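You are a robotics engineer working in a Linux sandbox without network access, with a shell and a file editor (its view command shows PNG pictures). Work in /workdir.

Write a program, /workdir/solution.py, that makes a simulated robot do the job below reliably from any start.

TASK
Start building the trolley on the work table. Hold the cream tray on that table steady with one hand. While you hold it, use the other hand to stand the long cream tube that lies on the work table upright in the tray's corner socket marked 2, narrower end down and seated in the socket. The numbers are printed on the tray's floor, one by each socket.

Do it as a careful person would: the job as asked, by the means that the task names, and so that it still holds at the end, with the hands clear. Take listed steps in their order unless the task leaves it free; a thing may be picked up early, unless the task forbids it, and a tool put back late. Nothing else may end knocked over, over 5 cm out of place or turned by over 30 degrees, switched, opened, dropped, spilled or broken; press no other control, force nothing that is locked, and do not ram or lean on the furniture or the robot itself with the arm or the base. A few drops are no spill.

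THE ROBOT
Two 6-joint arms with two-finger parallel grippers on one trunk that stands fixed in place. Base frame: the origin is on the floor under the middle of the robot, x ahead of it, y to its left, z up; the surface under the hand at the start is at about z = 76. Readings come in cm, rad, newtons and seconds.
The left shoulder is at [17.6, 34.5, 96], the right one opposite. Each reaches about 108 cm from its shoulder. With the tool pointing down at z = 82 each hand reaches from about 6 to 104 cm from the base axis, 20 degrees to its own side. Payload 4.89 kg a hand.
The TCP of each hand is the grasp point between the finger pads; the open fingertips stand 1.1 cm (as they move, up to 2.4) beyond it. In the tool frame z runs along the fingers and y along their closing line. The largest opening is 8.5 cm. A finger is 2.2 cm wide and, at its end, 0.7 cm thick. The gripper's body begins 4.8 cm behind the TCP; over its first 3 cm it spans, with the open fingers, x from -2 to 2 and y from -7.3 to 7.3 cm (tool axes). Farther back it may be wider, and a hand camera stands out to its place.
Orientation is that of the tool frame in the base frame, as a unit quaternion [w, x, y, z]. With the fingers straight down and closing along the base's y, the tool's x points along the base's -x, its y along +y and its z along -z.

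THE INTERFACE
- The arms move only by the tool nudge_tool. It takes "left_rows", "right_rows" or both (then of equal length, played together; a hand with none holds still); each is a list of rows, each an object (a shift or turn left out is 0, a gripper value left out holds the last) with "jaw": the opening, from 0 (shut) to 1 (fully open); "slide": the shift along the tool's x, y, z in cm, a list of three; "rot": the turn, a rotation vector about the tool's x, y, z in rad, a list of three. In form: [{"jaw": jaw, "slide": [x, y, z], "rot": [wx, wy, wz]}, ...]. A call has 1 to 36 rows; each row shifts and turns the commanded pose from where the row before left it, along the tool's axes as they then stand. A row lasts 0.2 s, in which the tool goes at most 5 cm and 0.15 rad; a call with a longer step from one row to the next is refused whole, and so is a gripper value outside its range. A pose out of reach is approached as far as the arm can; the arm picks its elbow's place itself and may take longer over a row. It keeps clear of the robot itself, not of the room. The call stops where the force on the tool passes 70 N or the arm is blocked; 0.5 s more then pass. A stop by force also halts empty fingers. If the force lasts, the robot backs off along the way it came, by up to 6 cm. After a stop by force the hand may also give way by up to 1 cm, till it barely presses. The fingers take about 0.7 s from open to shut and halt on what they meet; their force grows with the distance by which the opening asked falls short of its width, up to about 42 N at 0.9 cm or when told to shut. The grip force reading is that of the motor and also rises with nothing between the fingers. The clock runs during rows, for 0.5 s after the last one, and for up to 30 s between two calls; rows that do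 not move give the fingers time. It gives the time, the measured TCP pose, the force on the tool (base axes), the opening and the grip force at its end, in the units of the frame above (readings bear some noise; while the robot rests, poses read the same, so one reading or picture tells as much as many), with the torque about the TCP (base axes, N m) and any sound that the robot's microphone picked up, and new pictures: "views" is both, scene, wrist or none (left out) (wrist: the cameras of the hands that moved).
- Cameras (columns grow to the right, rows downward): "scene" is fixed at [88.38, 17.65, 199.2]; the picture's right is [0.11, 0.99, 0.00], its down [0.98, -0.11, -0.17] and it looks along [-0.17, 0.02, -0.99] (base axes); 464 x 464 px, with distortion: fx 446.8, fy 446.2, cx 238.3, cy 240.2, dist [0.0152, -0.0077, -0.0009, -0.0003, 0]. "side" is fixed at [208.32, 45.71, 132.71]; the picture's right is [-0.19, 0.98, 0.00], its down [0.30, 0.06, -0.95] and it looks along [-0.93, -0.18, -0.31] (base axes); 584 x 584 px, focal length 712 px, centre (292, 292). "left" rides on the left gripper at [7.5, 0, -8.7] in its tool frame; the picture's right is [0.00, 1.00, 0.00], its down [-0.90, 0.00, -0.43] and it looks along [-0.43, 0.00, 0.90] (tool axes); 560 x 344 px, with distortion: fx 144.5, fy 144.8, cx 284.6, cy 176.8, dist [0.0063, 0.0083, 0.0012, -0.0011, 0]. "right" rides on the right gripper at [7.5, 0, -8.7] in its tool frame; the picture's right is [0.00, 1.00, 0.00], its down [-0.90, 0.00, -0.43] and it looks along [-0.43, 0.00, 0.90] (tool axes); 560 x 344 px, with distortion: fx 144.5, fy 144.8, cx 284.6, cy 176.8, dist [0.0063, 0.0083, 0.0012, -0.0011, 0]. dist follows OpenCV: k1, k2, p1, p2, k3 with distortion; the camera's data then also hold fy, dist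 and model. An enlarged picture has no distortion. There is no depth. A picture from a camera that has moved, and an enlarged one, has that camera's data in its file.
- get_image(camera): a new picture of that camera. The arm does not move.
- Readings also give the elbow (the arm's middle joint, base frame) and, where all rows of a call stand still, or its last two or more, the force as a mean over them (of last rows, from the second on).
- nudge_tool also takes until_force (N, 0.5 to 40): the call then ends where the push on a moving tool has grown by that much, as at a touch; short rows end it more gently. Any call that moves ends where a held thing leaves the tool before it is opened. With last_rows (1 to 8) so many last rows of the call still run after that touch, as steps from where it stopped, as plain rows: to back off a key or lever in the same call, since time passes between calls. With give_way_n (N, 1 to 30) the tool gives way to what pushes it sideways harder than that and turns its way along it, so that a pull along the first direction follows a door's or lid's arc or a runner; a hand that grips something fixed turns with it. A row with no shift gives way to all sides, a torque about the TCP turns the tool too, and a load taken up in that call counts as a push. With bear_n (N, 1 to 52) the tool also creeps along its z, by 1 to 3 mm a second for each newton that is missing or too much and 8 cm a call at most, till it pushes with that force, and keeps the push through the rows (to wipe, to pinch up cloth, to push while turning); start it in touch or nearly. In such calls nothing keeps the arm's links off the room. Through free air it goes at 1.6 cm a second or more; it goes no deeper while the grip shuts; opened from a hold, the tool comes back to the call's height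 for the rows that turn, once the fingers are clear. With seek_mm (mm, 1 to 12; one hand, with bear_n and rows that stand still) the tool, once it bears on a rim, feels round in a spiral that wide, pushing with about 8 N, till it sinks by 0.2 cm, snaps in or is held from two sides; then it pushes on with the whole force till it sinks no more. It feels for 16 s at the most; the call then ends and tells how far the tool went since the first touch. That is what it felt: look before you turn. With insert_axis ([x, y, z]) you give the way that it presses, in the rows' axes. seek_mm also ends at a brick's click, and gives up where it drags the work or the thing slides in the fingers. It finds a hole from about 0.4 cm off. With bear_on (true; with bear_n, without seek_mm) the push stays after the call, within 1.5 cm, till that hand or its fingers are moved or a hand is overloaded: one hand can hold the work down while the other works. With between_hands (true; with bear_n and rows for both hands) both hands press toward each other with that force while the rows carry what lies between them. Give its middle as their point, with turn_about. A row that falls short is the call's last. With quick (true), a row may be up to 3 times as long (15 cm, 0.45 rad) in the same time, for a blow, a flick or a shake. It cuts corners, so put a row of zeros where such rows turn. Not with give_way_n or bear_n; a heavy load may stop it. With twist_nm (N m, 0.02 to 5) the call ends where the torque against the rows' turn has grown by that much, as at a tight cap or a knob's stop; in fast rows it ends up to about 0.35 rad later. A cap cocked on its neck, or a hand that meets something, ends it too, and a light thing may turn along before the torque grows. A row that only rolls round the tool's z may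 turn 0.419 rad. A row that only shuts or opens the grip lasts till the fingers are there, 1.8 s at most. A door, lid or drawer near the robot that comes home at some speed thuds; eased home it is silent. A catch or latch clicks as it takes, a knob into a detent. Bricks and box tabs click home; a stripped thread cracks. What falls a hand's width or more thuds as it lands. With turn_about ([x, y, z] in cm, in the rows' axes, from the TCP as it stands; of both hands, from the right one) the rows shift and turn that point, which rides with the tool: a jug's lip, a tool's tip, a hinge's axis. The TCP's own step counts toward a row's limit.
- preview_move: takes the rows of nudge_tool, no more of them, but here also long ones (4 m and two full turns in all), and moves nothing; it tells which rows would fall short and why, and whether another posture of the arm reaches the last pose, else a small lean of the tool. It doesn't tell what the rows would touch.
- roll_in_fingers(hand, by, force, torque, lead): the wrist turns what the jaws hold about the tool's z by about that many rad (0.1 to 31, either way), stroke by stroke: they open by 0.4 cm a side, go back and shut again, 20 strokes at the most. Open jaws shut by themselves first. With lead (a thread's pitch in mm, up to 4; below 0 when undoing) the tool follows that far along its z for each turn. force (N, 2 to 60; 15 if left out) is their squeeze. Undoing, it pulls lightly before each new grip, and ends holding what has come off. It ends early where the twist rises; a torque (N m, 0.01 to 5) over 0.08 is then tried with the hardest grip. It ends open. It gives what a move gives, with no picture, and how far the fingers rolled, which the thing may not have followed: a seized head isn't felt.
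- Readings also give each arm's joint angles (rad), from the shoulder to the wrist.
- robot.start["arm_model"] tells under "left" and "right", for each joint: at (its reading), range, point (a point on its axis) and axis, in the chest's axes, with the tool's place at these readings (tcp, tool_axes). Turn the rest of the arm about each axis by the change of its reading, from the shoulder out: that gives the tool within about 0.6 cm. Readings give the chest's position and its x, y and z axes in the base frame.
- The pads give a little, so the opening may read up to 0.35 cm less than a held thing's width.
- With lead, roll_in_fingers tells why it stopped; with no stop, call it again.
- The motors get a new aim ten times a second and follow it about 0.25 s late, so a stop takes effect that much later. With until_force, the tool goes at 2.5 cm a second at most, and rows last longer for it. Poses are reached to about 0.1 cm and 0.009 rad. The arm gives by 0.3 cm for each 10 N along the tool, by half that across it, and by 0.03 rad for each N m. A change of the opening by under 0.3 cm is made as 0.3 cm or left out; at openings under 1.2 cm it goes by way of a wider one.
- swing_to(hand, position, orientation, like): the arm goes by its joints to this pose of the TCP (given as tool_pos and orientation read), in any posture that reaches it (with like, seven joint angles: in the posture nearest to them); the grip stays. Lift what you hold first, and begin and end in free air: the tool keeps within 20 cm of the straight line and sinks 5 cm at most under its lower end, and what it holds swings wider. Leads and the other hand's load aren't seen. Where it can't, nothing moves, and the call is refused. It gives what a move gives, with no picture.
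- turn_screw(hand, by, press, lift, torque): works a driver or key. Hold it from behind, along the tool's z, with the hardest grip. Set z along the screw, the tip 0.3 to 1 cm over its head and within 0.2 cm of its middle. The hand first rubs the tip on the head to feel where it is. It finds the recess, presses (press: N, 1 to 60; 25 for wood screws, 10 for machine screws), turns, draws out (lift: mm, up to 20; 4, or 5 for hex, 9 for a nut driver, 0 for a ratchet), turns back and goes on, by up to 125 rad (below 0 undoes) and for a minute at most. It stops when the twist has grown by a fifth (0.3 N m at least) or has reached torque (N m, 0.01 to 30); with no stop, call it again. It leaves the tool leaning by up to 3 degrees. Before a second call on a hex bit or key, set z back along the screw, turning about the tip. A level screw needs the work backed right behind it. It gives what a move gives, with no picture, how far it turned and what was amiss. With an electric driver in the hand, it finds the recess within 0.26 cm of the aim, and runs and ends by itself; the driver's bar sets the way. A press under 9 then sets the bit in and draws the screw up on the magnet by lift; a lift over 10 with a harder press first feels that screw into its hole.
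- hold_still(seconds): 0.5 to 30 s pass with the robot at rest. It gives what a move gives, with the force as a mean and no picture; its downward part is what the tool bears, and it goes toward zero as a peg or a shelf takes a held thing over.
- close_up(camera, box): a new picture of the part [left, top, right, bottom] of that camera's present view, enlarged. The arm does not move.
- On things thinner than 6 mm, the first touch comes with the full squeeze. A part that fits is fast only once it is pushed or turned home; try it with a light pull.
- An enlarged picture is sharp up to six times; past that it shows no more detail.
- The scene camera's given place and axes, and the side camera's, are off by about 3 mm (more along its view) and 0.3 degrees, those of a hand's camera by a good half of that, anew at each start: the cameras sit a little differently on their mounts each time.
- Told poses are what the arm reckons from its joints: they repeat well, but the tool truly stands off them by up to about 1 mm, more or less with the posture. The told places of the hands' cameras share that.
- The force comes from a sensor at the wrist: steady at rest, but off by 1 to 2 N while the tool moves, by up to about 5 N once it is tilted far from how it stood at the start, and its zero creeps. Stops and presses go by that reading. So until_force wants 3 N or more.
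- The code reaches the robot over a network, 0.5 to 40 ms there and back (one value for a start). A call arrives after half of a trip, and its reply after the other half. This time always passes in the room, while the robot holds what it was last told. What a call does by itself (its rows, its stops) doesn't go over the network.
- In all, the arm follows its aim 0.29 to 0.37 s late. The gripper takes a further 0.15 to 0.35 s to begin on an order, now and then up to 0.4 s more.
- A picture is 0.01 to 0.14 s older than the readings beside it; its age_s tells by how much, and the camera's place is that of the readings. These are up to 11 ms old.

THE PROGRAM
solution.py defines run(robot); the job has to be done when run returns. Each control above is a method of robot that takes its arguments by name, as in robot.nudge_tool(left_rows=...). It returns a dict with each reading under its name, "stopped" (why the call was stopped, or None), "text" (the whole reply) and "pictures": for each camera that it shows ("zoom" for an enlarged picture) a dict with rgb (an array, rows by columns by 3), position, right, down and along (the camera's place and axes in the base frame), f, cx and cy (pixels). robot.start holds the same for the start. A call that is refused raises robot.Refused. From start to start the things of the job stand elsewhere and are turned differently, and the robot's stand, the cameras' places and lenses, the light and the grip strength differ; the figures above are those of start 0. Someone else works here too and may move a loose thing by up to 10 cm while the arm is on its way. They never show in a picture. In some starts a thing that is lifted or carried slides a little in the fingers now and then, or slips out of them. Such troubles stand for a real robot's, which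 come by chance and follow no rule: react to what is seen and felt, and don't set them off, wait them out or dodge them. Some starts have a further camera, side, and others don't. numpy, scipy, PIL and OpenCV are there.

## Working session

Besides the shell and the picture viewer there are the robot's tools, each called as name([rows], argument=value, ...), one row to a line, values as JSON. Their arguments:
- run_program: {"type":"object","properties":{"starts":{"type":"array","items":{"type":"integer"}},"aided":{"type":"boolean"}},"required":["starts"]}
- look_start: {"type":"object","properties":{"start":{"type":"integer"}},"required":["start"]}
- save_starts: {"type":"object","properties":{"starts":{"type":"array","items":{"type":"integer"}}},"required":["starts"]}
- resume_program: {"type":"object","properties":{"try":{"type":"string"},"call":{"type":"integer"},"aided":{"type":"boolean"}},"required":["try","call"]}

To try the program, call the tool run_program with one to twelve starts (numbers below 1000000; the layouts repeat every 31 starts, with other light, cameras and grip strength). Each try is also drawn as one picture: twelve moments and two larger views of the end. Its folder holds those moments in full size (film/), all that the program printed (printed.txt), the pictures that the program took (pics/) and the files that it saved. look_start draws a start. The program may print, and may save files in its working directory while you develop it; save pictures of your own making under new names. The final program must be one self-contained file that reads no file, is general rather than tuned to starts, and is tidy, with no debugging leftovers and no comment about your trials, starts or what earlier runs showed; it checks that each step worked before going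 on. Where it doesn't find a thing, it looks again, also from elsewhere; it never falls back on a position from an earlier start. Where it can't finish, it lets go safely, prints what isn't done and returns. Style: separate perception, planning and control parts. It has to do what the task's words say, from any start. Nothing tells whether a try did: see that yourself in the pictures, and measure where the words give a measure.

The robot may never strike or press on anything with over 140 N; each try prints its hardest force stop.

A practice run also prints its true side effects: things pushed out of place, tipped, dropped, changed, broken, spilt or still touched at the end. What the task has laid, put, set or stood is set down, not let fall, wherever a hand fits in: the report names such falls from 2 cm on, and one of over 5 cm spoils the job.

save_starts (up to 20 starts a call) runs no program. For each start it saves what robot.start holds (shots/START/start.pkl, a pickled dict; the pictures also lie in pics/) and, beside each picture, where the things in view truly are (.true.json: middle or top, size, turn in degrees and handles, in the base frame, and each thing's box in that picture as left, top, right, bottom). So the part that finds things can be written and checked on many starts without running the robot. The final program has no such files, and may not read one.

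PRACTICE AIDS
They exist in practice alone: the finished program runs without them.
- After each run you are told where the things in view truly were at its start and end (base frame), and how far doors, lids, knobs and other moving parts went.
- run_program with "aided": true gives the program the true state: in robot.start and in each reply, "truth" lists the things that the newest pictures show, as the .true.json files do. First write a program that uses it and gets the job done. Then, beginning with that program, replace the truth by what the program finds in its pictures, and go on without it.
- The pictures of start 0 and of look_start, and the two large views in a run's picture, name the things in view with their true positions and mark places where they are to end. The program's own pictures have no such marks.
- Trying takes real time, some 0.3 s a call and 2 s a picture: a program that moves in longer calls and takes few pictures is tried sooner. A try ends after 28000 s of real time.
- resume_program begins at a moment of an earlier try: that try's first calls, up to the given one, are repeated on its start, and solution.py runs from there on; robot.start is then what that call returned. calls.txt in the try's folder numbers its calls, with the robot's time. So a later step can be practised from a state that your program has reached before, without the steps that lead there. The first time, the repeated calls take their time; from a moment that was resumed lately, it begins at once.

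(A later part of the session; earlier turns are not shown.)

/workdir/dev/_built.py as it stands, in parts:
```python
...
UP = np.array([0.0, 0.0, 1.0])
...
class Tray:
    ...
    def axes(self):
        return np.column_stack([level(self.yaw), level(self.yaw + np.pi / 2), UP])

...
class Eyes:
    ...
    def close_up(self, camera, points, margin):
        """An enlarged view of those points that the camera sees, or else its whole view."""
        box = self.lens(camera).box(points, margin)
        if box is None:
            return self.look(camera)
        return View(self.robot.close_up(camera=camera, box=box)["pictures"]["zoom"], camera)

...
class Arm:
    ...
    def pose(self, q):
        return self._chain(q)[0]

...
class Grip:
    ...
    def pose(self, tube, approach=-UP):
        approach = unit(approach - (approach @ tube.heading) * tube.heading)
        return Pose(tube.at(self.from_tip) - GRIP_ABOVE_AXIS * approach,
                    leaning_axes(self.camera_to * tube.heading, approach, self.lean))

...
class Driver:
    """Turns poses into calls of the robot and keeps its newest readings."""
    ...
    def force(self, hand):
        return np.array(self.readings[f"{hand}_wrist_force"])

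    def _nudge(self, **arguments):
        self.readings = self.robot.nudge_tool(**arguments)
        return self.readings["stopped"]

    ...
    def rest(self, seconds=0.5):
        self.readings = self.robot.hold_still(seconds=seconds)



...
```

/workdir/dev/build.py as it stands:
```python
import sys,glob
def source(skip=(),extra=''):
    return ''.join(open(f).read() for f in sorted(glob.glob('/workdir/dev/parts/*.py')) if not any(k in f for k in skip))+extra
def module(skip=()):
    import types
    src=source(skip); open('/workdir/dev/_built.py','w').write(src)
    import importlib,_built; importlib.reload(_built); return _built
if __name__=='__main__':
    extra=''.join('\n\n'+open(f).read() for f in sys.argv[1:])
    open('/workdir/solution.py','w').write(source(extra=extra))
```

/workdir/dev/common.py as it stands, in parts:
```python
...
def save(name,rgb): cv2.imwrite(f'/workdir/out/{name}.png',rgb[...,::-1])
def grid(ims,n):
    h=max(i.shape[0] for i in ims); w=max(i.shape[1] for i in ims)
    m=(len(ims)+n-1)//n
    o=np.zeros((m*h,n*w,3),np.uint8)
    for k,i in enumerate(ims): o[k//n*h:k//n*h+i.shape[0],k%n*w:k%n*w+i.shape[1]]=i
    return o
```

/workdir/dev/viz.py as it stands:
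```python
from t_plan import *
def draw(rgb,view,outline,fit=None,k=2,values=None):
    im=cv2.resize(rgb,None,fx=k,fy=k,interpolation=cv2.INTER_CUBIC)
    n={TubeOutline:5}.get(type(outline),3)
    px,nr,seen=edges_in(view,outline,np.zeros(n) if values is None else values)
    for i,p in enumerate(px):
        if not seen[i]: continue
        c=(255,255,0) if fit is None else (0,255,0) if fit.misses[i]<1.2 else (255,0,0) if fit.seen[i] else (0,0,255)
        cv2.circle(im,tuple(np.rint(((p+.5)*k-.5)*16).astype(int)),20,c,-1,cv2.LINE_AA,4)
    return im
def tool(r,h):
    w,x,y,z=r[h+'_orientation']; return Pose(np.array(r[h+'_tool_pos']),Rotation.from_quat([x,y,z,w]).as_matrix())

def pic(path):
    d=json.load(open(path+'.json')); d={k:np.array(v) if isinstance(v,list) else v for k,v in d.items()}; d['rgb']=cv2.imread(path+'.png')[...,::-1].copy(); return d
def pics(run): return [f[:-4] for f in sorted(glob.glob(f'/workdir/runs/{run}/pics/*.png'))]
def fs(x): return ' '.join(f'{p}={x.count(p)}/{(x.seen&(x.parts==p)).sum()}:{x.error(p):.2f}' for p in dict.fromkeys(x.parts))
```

resume_program(try="010_start26", call=29)

```text
start 26: the program ran to its end; ended at 108 s after 38 calls; force stops 0; side effects: tray bottom is still touched; post is still touched; picture: runs/011_start26/film.png
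truly, at the start (base frame, cm): base tray middle [83.3, 32.8, 78.3], turned -77.0 degrees; trolley post middle [70.2, -10.1, 77.7], turned -124.0 degrees; base tray socket number 2 top [62.6, 11.1, 78.5], turned -77.0 degrees
truly, at the end (base frame, cm): base tray middle [83.3, 32.4, 78.7], turned -77.0 degrees; trolley post middle [62.6, 11.1, 96.4], turned 26.0 degrees; base tray socket number 2 top [62.6, 10.8, 79.4], turned -77.0 degrees
-0.4 [61.7, 10.19, 92.94] [ 0.1  0.  -0.3] 3.44 []
-0.4 [61.75, 10.22, 92.52] [0.  0.4 0.4] 3.44 []
-0.4 [61.72, 10.22, 92.12] [1.1 0.1 0.8] 3.44 []
-0.15 [61.72, 10.21, 91.99] [0.4 0.2 0.7] 3.44 []
-0.15 [61.71, 10.21, 91.78] [0.9 0.1 0.2] 3.44 []
-0.15 [61.72, 10.2, 91.72] [1.2 0.6 0.6] 3.44 []
-0.15 [61.72, 10.23, 91.62] [1.  0.4 0.5] 3.44 []
-0.15 [61.75, 10.23, 91.37] [0.5 0.8 0.1] 3.44 []
-0.15 [61.73, 10.22, 91.25] [0.1 0.4 0.6] 3.44 []
-0.15 [61.73, 10.22, 91.15] [-0.2  0.   0.6] 3.44 []
-0.15 [61.71, 10.21, 91.13] [-0.5 -0.3  4.8] 3.44 []
-0.15 [61.69, 10.2, 91.13] [-0.5 -0.5  6.8] 3.44 []
-0.15 [61.75, 10.22, 91.04] [1.8 0.8 8.8] 3.44 []
-0.15 [61.76, 10.23, 90.99] [4.1 1.4 9.4] 3.44 []
-0.15 [61.76, 10.26, 90.91] [4.3 3.8 9.6] 3.44 []
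-0.15 [61.76, 10.26, 90.81] [ 3.8  3.6 11.1] 3.44 []
-0.15 [61.76, 10.24, 90.76] [ 3.6  3.5 12.2] 3.44 []
-0.15 [61.77, 10.27, 90.66] [ 3.2  3.9 13.4] 3.44 []
-0.15 [61.77, 10.27, 90.61] [ 3.6  4.1 16.7] 3.44 []
-0.15 [61.76, 10.26, 90.61] [ 3.5  3.8 19.6] 3.44 []
-0.15 [61.76, 10.26, 90.61] [ 3.6  3.8 21.4] 3.44 []
0.15 [61.76, 10.26, 90.61] [ 3.6  3.6 19.5] 3.44 []
0.15 [61.76, 10.26, 90.61] [ 3.5  3.9 17.3] 3.44 []
0.15 [61.76, 10.26, 90.61] [ 3.4  3.7 13.2] 3.44 []
0.15 [61.76, 10.26, 90.61] [ 3.5  3.8 11.4] 3.44 []
0.15 [61.77, 10.26, 90.61] [3.7 3.6 7.4] 3.44 []
0.15 [61.76, 10.25, 90.62] [3.3 3.6 5.1] 3.44 []
0.15 [61.74, 10.24, 90.62] [2.4 3.3 1. ] 3.44 []
0.15 [61.7, 10.24, 90.63] [ 1.5  2.5 -0.6] 3.44 []
0.15 [61.74, 10.22, 90.64] [ 2.   3.3 -4.5] 3.44 []
0.15 [61.77, 10.27, 90.8] [ 0.5  1.6 -5.6] 3.44 []
0.15 [61.77, 10.26, 90.93] [ 1.6  3.8 -6.3] 3.44 []
0.15 [61.73, 10.29, 91.04] [ 2.3  4.8 -6.8] 3.44 []
0.15 [61.74, 10.31, 91.17] [ 2.3  4.6 -7.7] 3.44 []
0.15 [61.75, 10.34, 91.29] [ 1.1  4.7 -8.1] 3.44 []
0.15 [61.75, 10.34, 91.39] [ 1.   4.9 -8.3] 3.44 []
0.15 [61.72, 10.37, 91.51] [ 1.2  5.2 -8.6] 3.44 []
```

resume_program(try="010_start0", call=61)

```text
start 0: the program ran to its end; ended at 188 s after 38 calls; force stops 0; side effects: tray bottom is still touched; post is still touched; picture: runs/012_start0/film.png
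truly, at the start (base frame, cm): base tray middle [93.0, 37.2, 78.3], turned -6.0 degrees; trolley post middle [70.2, -15.1, 77.7], turned -124.0 degrees; base tray socket number 2 top [106.8, 10.6, 78.5], turned -6.0 degrees
truly, at the end (base frame, cm): base tray middle [93.1, 37.2, 78.7], turned -6.0 degrees; trolley post middle [106.7, 10.7, 96.3], turned -55.0 degrees; base tray socket number 2 top [107.0, 10.7, 79.3], turned -6.0 degrees
-0.4 [106.07, 11.37, 92.82] [-0.3  0.3 -0.6] 3.44 []
-0.4 [106.08, 11.35, 92.39] [-0.5  0.2 -0.7] 3.44 []
-0.4 [106.06, 11.36, 91.99] [-0.3 -0.4 -0.2] 3.44 []
-0.15 [106.06, 11.36, 91.89] [-0.4 -0.2 -0.5] 3.44 []
-0.15 [106.07, 11.35, 91.78] [-0.4  0.2  0. ] 3.44 []
-0.15 [106.08, 11.33, 91.56] [ 0.1  0.  -0.2] 3.44 []
-0.15 [106.07, 11.34, 91.43] [ 0.   0.3 -0.1] 3.44 []
-0.15 [106.09, 11.34, 91.21] [-0.4  0.1 -0.1] 3.44 []
-0.15 [106.08, 11.35, 91.16] [-0.3  0.5  1.8] 3.44 []
-0.15 [106.13, 11.35, 91.16] [-1.5  0.6  3.8] 3.44 []
-0.15 [106.09, 11.36, 91.16] [-0.9  0.2  5.2] 3.44 []
-0.15 [106.12, 11.36, 91.11] [-2.6  0.3  7.4] 3.44 []
-0.15 [106.12, 11.39, 91.04] [0.6 0.3 8.1] 3.44 []
-0.15 [106.13, 11.41, 90.94] [-1.9  0.2  9.3] 3.44 []
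-0.15 [106.12, 11.41, 90.88] [ 2.   0.9 10.4] 3.44 []
-0.15 [106.12, 11.41, 90.83] [ 0.9  1.2 11.5] 3.44 []
-0.15 [106.11, 11.4, 90.79] [ 1.4  1.2 12.8] 3.44 []
-0.15 [106.13, 11.41, 90.7] [-2.   1.6 13.5] 3.44 []
-0.15 [106.12, 11.42, 90.66] [ 1.4  1.1 15. ] 3.44 []
-0.15 [106.13, 11.42, 90.66] [-2.7  1.6 17.1] 3.44 []
-0.15 [106.13, 11.42, 90.66] [-2.9  1.8 19.9] 3.44 []
0.15 [106.13, 11.42, 90.66] [-2.6  1.6 17. ] 3.44 []
0.15 [106.12, 11.42, 90.66] [ 1.3  1.1 15.3] 3.44 []
0.15 [106.14, 11.42, 90.66] [-3.2  1.7 12.4] 3.44 []
0.15 [106.12, 11.42, 90.66] [ 0.1  1.6 11.1] 3.44 []
0.15 [106.12, 11.42, 90.66] [1.1 1.2 7.9] 3.44 []
0.15 [106.12, 11.42, 90.66] [ 0.8 -0.5  6.5] 3.44 []
0.15 [106.13, 11.42, 90.66] [-0.1  0.1  3.7] 3.44 []
0.15 [106.13, 11.42, 90.66] [ 0.3 -0.1  2.7] 3.44 []
0.15 [106.13, 11.41, 90.66] [ 0.2 -0.2 -0.5] 3.44 []
0.15 [106.13, 11.41, 90.67] [ 0.5  0.6 -3.5] 3.44 []
0.15 [106.14, 11.44, 90.85] [-1.1  1.9 -5.4] 3.44 []
0.15 [106.12, 11.42, 90.99] [-0.5  1.5 -6.5] 3.44 []
0.15 [106.1, 11.44, 91.15] [-2.1  1.8 -7. ] 3.44 []
0.15 [106.07, 11.41, 91.3] [-2.6  2.7 -7.4] 3.44 []
0.15 [106.08, 11.44, 91.42] [-2.5  1.9 -8.3] 3.44 []
0.15 [106.08, 11.4, 91.49] [-2.9  1.3 -8.9] 3.44 []
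```

```bash
cd /workdir/dev; cat > exp4.py <<'E'
def run(robot):
    D=Driver(robot); h='right' if robot.start['right_grip_width']>3 and robot.start['right_grip_width']<4 else 'left'
    D.rest(); f0=D.force(h); p=D.pose(h)
    def step(dz):
        D._nudge(**{h+'_rows':[{'slide':(p.axes.T@(dz/4*UP)).tolist()}]*4+[{},{},{}]})
        r=D.readings; print(dz,r[h+'_tool_pos'],(D.force(h)-f0).round(1),r[h+'_grip_width'])
        robot.close_up(camera=h,box=[240,40,330,110])
    for dz in [-2.3,-.7,-.35,-.5]: step(dz)
E
python build.py exp4.py
```

```text
(no output)
```

resume_program(try="010_start26", call=29)

```text
start 26: the program ran to its end; ended at 62 s after 9 calls; force stops 0; side effects: tray bottom is still touched; post is still touched; picture: runs/013_start26/film.png
truly, at the start (base frame, cm): base tray middle [83.3, 32.8, 78.3], turned -77.0 degrees; trolley post middle [70.2, -10.1, 77.7], turned -124.0 degrees; base tray socket number 2 top [62.6, 11.1, 78.5], turned -77.0 degrees
truly, at the end (base frame, cm): base tray middle [83.3, 32.6, 78.3], turned -77.0 degrees; trolley post middle [62.6, 10.9, 95.5], turned 26.0 degrees; base tray socket number 2 top [62.6, 10.9, 78.5], turned -77.0 degrees
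-2.3 [61.69, 10.19, 91.13] [0.7 0.5 2.7] 3.44
-0.7 [61.77, 10.27, 90.86] [ 2.7  2.8 11.2] 3.44
-0.35 [61.77, 10.25, 90.63] [ 3.1  4.2 14.2] 3.44
-0.5 [61.75, 10.24, 90.58] [ 3.2  3.6 23.1] 3.44
```

resume_program(try="010_start0", call=61)

```text
start 0: the program ran to its end; ended at 142 s after 9 calls; force stops 0; side effects: tray bottom is still touched; post is still touched; picture: runs/014_start0/film.png
truly, at the start (base frame, cm): base tray middle [93.0, 37.2, 78.3], turned -6.0 degrees; trolley post middle [70.2, -15.1, 77.7], turned -124.0 degrees; base tray socket number 2 top [106.8, 10.6, 78.5], turned -6.0 degrees
truly, at the end (base frame, cm): base tray middle [93.0, 37.2, 78.3], turned -6.0 degrees; trolley post middle [106.8, 10.7, 95.5], turned -55.0 degrees; base tray socket number 2 top [106.8, 10.7, 78.5], turned -6.0 degrees
-2.3 [106.08, 11.38, 91.16] [-0.9  0.   3.1] 3.44
-0.7 [106.1, 11.38, 90.91] [ 1.4 -0.3 10.7] 3.44
-0.35 [106.11, 11.4, 90.76] [ 1.5 -0.6 12.7] 3.44
-0.5 [106.1, 11.4, 90.63] [ 1.5 -0.4 18.9] 3.44
```

```bash
cd /workdir/dev; python - <<'E'
from viz import *
ims=[]
for r in ('013_start26','014_start0'):
    ims+=[pic(p)['rgb'][:,60:500] for p in pics(r) if 'zoom' in p][-4:]
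for r in ('010_start26','010_start0'):
    ims+=[pic(p)['rgb'][:,:] for p in pics(r) if 'zoom' in p][-2:]
ims=[i[:,60:500] if i.shape[1]==560 else cv2.resize(i,(344,344)) for i in ims]
save('a',grid(ims,4))
E
```

```text
(no output)
```

View /workdir/out/a.png

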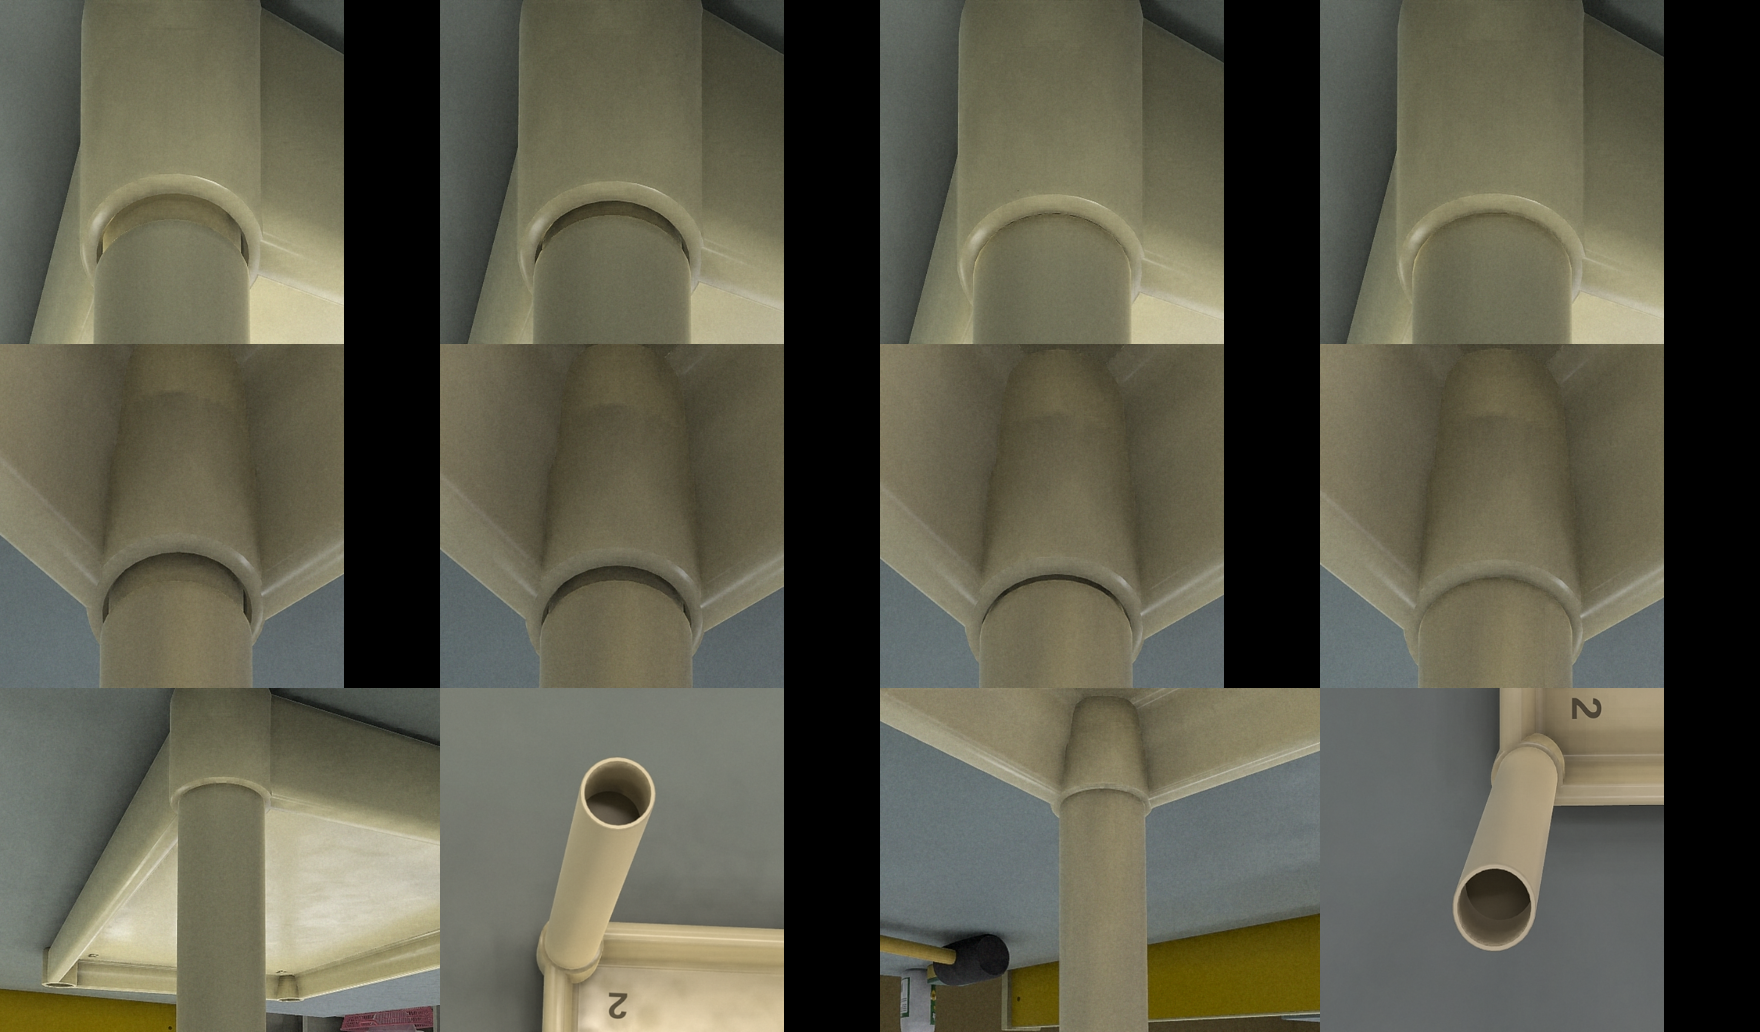

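```bash
cd /workdir/dev; ls; wc -l parts/*; cat parts/00_head.py parts/10_geometry.py
```

```text
_built.py
build.py
col.py
common.py
dbg.py
exp1.py
exp2.py
exp3.py
exp4.py
feas.py
kin0.py
meas.py
parts
pr.py
t_dig.py
t_plan.py
t_plan2.py
t_ring.py
t_rough.py
t_rough_lib.py
t_wrist.py
viz.py
   38 parts/00_head.py
  181 parts/10_geometry.py
  564 parts/20_perception.py
  395 parts/30_planning.py
   58 parts/40_control.py
  277 parts/50_job.py
 1513 total
"""Stand the trolley's tube in socket 2 of its tray while the other hand holds the tray.

The file has five parts: geometry, perception, planning, control and the job itself.
Lengths are in cm, angles in rad, forces in N, and places in the robot's base frame.
"""
import itertools
from dataclasses import dataclass, replace

import cv2
import numpy as np
from scipy import ndimage
from scipy.optimize import least_squares
from scipy.spatial.transform import Rotation

HANDS = ("left", "right")
UP = np.array([0.0, 0.0, 1.0])
WANTED_SOCKET = 2

TABLE_Z = 76.0
TUBE_LENGTH = 34.0
TUBE_RADIUS = 1.765
SPIGOT_LENGTH = 2.0
SPIGOT_RADIUS = 1.565
SOCKET_GRID = (16.5, 25.0)      # half distances between the sockets
SOCKET_RADIUS = 2.1
MOUTH_RADIUS = 1.72
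CHAMFER = 0.12
FLOOR_Z = TABLE_Z + 0.3         # the tray's floor
RIM_Z = TABLE_Z + 4.5
WALL_MIDDLE = 0.7               # how far a wall's middle stands outside the socket grid
WALL_OUTSIDE = 1.57             # and its outer face
FULL_OPENING = 8.5


class Trouble(Exception):
    """A step did not work; the message says what was seen or felt."""


# ======================================================================================
# Geometry
# ======================================================================================

def unit(vector):
    return vector / np.linalg.norm(vector)


def level(angle):
    """The horizontal unit vector with this azimuth."""
    return np.array([np.cos(angle), np.sin(angle), 0.0])


def azimuth(vector):
    return float(np.arctan2(vector[1], vector[0]))


def angle_between(a, b):
    return float(np.arccos(np.clip(unit(a) @ unit(b), -1.0, 1.0)))


def turn_matrix(rotation_vector):
    return Rotation.from_rotvec(rotation_vector).as_matrix()


def turn_onto(a, b):
    """The least rotation that takes the direction a to the direction b."""
    axis = np.cross(a, b)
    size = np.linalg.norm(axis)
    return np.eye(3) if size < 1e-9 else turn_matrix(axis / size * angle_between(a, b))


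def segment_distances(a0, a1, b0, b1):
    """The distance of every segment a0-a1 from every segment b0-b1."""
    u, v = (a1 - a0)[:, None], (b1 - b0)[None]
    w = a0[:, None] - b0[None]
    uu, vv, uv = (u * u).sum(-1) + 1e-9, (v * v).sum(-1) + 1e-9, (u * v).sum(-1)
    uw, vw = (u * w).sum(-1), (v * w).sum(-1)
    s = np.clip((uv * vw - vv * uw) / (uu * vv - uv * uv + 1e-9), 0, 1)
    t = np.clip((uv * s + vw) / vv, 0, 1)
    s = np.clip((uv * t - uw) / uu, 0, 1)
    return np.linalg.norm(w + s[..., None] * u - t[..., None] * v, axis=-1)


def capsule_gap(first, second):
    """The least gap between two sets of capsules, each a row of end, end, radius."""
    distances = segment_distances(first[:, :3], first[:, 3:6], second[:, :3], second[:, 3:6])
    return float((distances - first[:, 6, None] - second[None, :, 6]).min())


def capsule(a, b, radius):
    return np.concatenate([a, b, [radius]])


@dataclass(frozen=True, eq=False)
class Pose:
    """A place and a rotation matrix whose columns are the tool's axes."""
    place: np.ndarray
    axes: np.ndarray

    def __matmul__(self, other):
        return Pose(self.place + self.axes @ other.place, self.axes @ other.axes)

    def inverse(self):
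        return Pose(-self.axes.T @ self.place, self.axes.T)

    def shifted(self, shift):
        return Pose(self.place + shift, self.axes)

    def turned(self, turn, about):
        return Pose(about + turn @ (self.place - about), turn @ self.axes)

    def step_to(self, other):
        """The shift and the rotation vector, both in this pose's axes, that lead to other."""
        return (self.axes.T @ (other.place - self.place),
                Rotation.from_matrix(self.axes.T @ other.axes).as_rotvec())

    def line_to(self, other, stride):
        """Poses along the straight line to other, no more than stride apart."""
        shift, turn = self.step_to(other)
        count = int(max(np.linalg.norm(shift) / stride, np.linalg.norm(turn) / 0.08)) + 1
        return [Pose(self.place + self.axes @ shift * k, self.axes @ turn_matrix(turn * k))
                for k in np.arange(1, count + 1) / count]


@dataclass(frozen=True, eq=False)
class Tube:
    """The middle of the tube's narrow end, and the direction in which that end points."""
    tip: np.ndarray
    heading: np.ndarray

    def at(self, distance):
        """The point on the axis at this distance from the tip."""
        return self.tip - distance * self.heading

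    @property
    def middle(self):
        return self.at(TUBE_LENGTH / 2)

    def points(self, first=0.0, last=TUBE_LENGTH):
        """Points along the axis between two distances from the tip."""
        return self.at(np.linspace(first, last, 18)[:, None])

    def flipped(self):
        return Tube(self.at(TUBE_LENGTH), -self.heading)

    def seen_from(self, pose):
        return Tube(pose.axes.T @ (self.tip - pose.place), pose.axes.T @ self.heading)

    def carried_by(self, pose):
        return Tube(pose.place + pose.axes @ self.tip, pose.axes @ self.heading)

    def distance_to(self, other):
        """How far the end that differs most lies from the other tube's."""
        return max(np.linalg.norm(self.at(d) - other.at(d)) for d in (0, TUBE_LENGTH))

    def body(self):
        return capsule(self.at(1.0), self.at(TUBE_LENGTH - 1.0), TUBE_RADIUS)[None]


def lying_tube(middle, angle):
    heading = level(angle)
    centre = np.array([middle[0], middle[1], TABLE_Z + TUBE_RADIUS])
    return Tube(centre + heading * TUBE_LENGTH / 2, heading)


@dataclass(frozen=True, eq=False)
class Tray:
    """The tray's middle at rim height, its turn, and which corner is the wanted socket."""
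    middle: np.ndarray
    yaw: float
    wanted: int = 0

    CORNER_SIGNS = np.array([[1, -1], [1, 1], [-1, 1], [-1, -1]])

    @property
    def axes(self):
        return np.column_stack([level(self.yaw), level(self.yaw + np.pi / 2), UP])

    def outward(self, local):
        """Base-frame places of points given in the tray's own axes, from the rim down."""
        return self.middle + np.asarray(local, float) @ self.axes.T

    @property
    def corners(self):
        return self.outward(np.c_[self.CORNER_SIGNS * SOCKET_GRID, np.zeros(4)])

    @property
    def socket(self):
        return self.corners[self.wanted]

    def moved(self, shift, turn=0.0):
        return replace(self, middle=self.middle + [shift[0], shift[1], 0.0], yaw=self.yaw + turn)

    def distance_to(self, other):
        return float(np.linalg.norm(self.corners - other.corners, axis=1).max())

    def distance_outside(self, points):
        """How far points lie outside the tray's outline, seen from above; negative inside."""
        excess = np.abs(((points - self.middle) @ self.axes)[..., :2]) - SOCKET_GRID
        outside = np.linalg.norm(np.maximum(excess, 0), axis=-1)
        return outside + np.minimum(excess.max(-1), 0) - WALL_OUTSIDE

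    def resting(self, tube):
        """The tube as it rests on the table, in the tray or across its walls."""
        heading = level(azimuth(tube.heading))
        stations = np.linspace(-TUBE_LENGTH / 2, TUBE_LENGTH / 2, 69)
        outside = self.distance_outside(tube.middle + stations[:, None] * heading)
        support = np.select([outside > 0, outside > -WALL_OUTSIDE], [TABLE_Z, RIM_Z - 0.2], FLOOR_Z)
        slopes = np.linspace(-0.3, 0.3, 121)
        heights = (support - slopes[:, None] * stations).max(1) + TUBE_RADIUS
        best = np.argmin(heights + 0.01 * abs(slopes))
        heading = unit(heading + slopes[best] * UP)
        return Tube(np.r_[tube.middle[:2], heights[best]] + heading * TUBE_LENGTH / 2, heading)

    def walls(self):
        """The four walls as capsules that reach up to the rim."""
        ends = self.outward(np.c_[self.CORNER_SIGNS * np.add(SOCKET_GRID, 0.4), [-1.7] * 4])
        return np.array([capsule(ends[k - 1], ends[k], 1.7) for k in range(4)])
```

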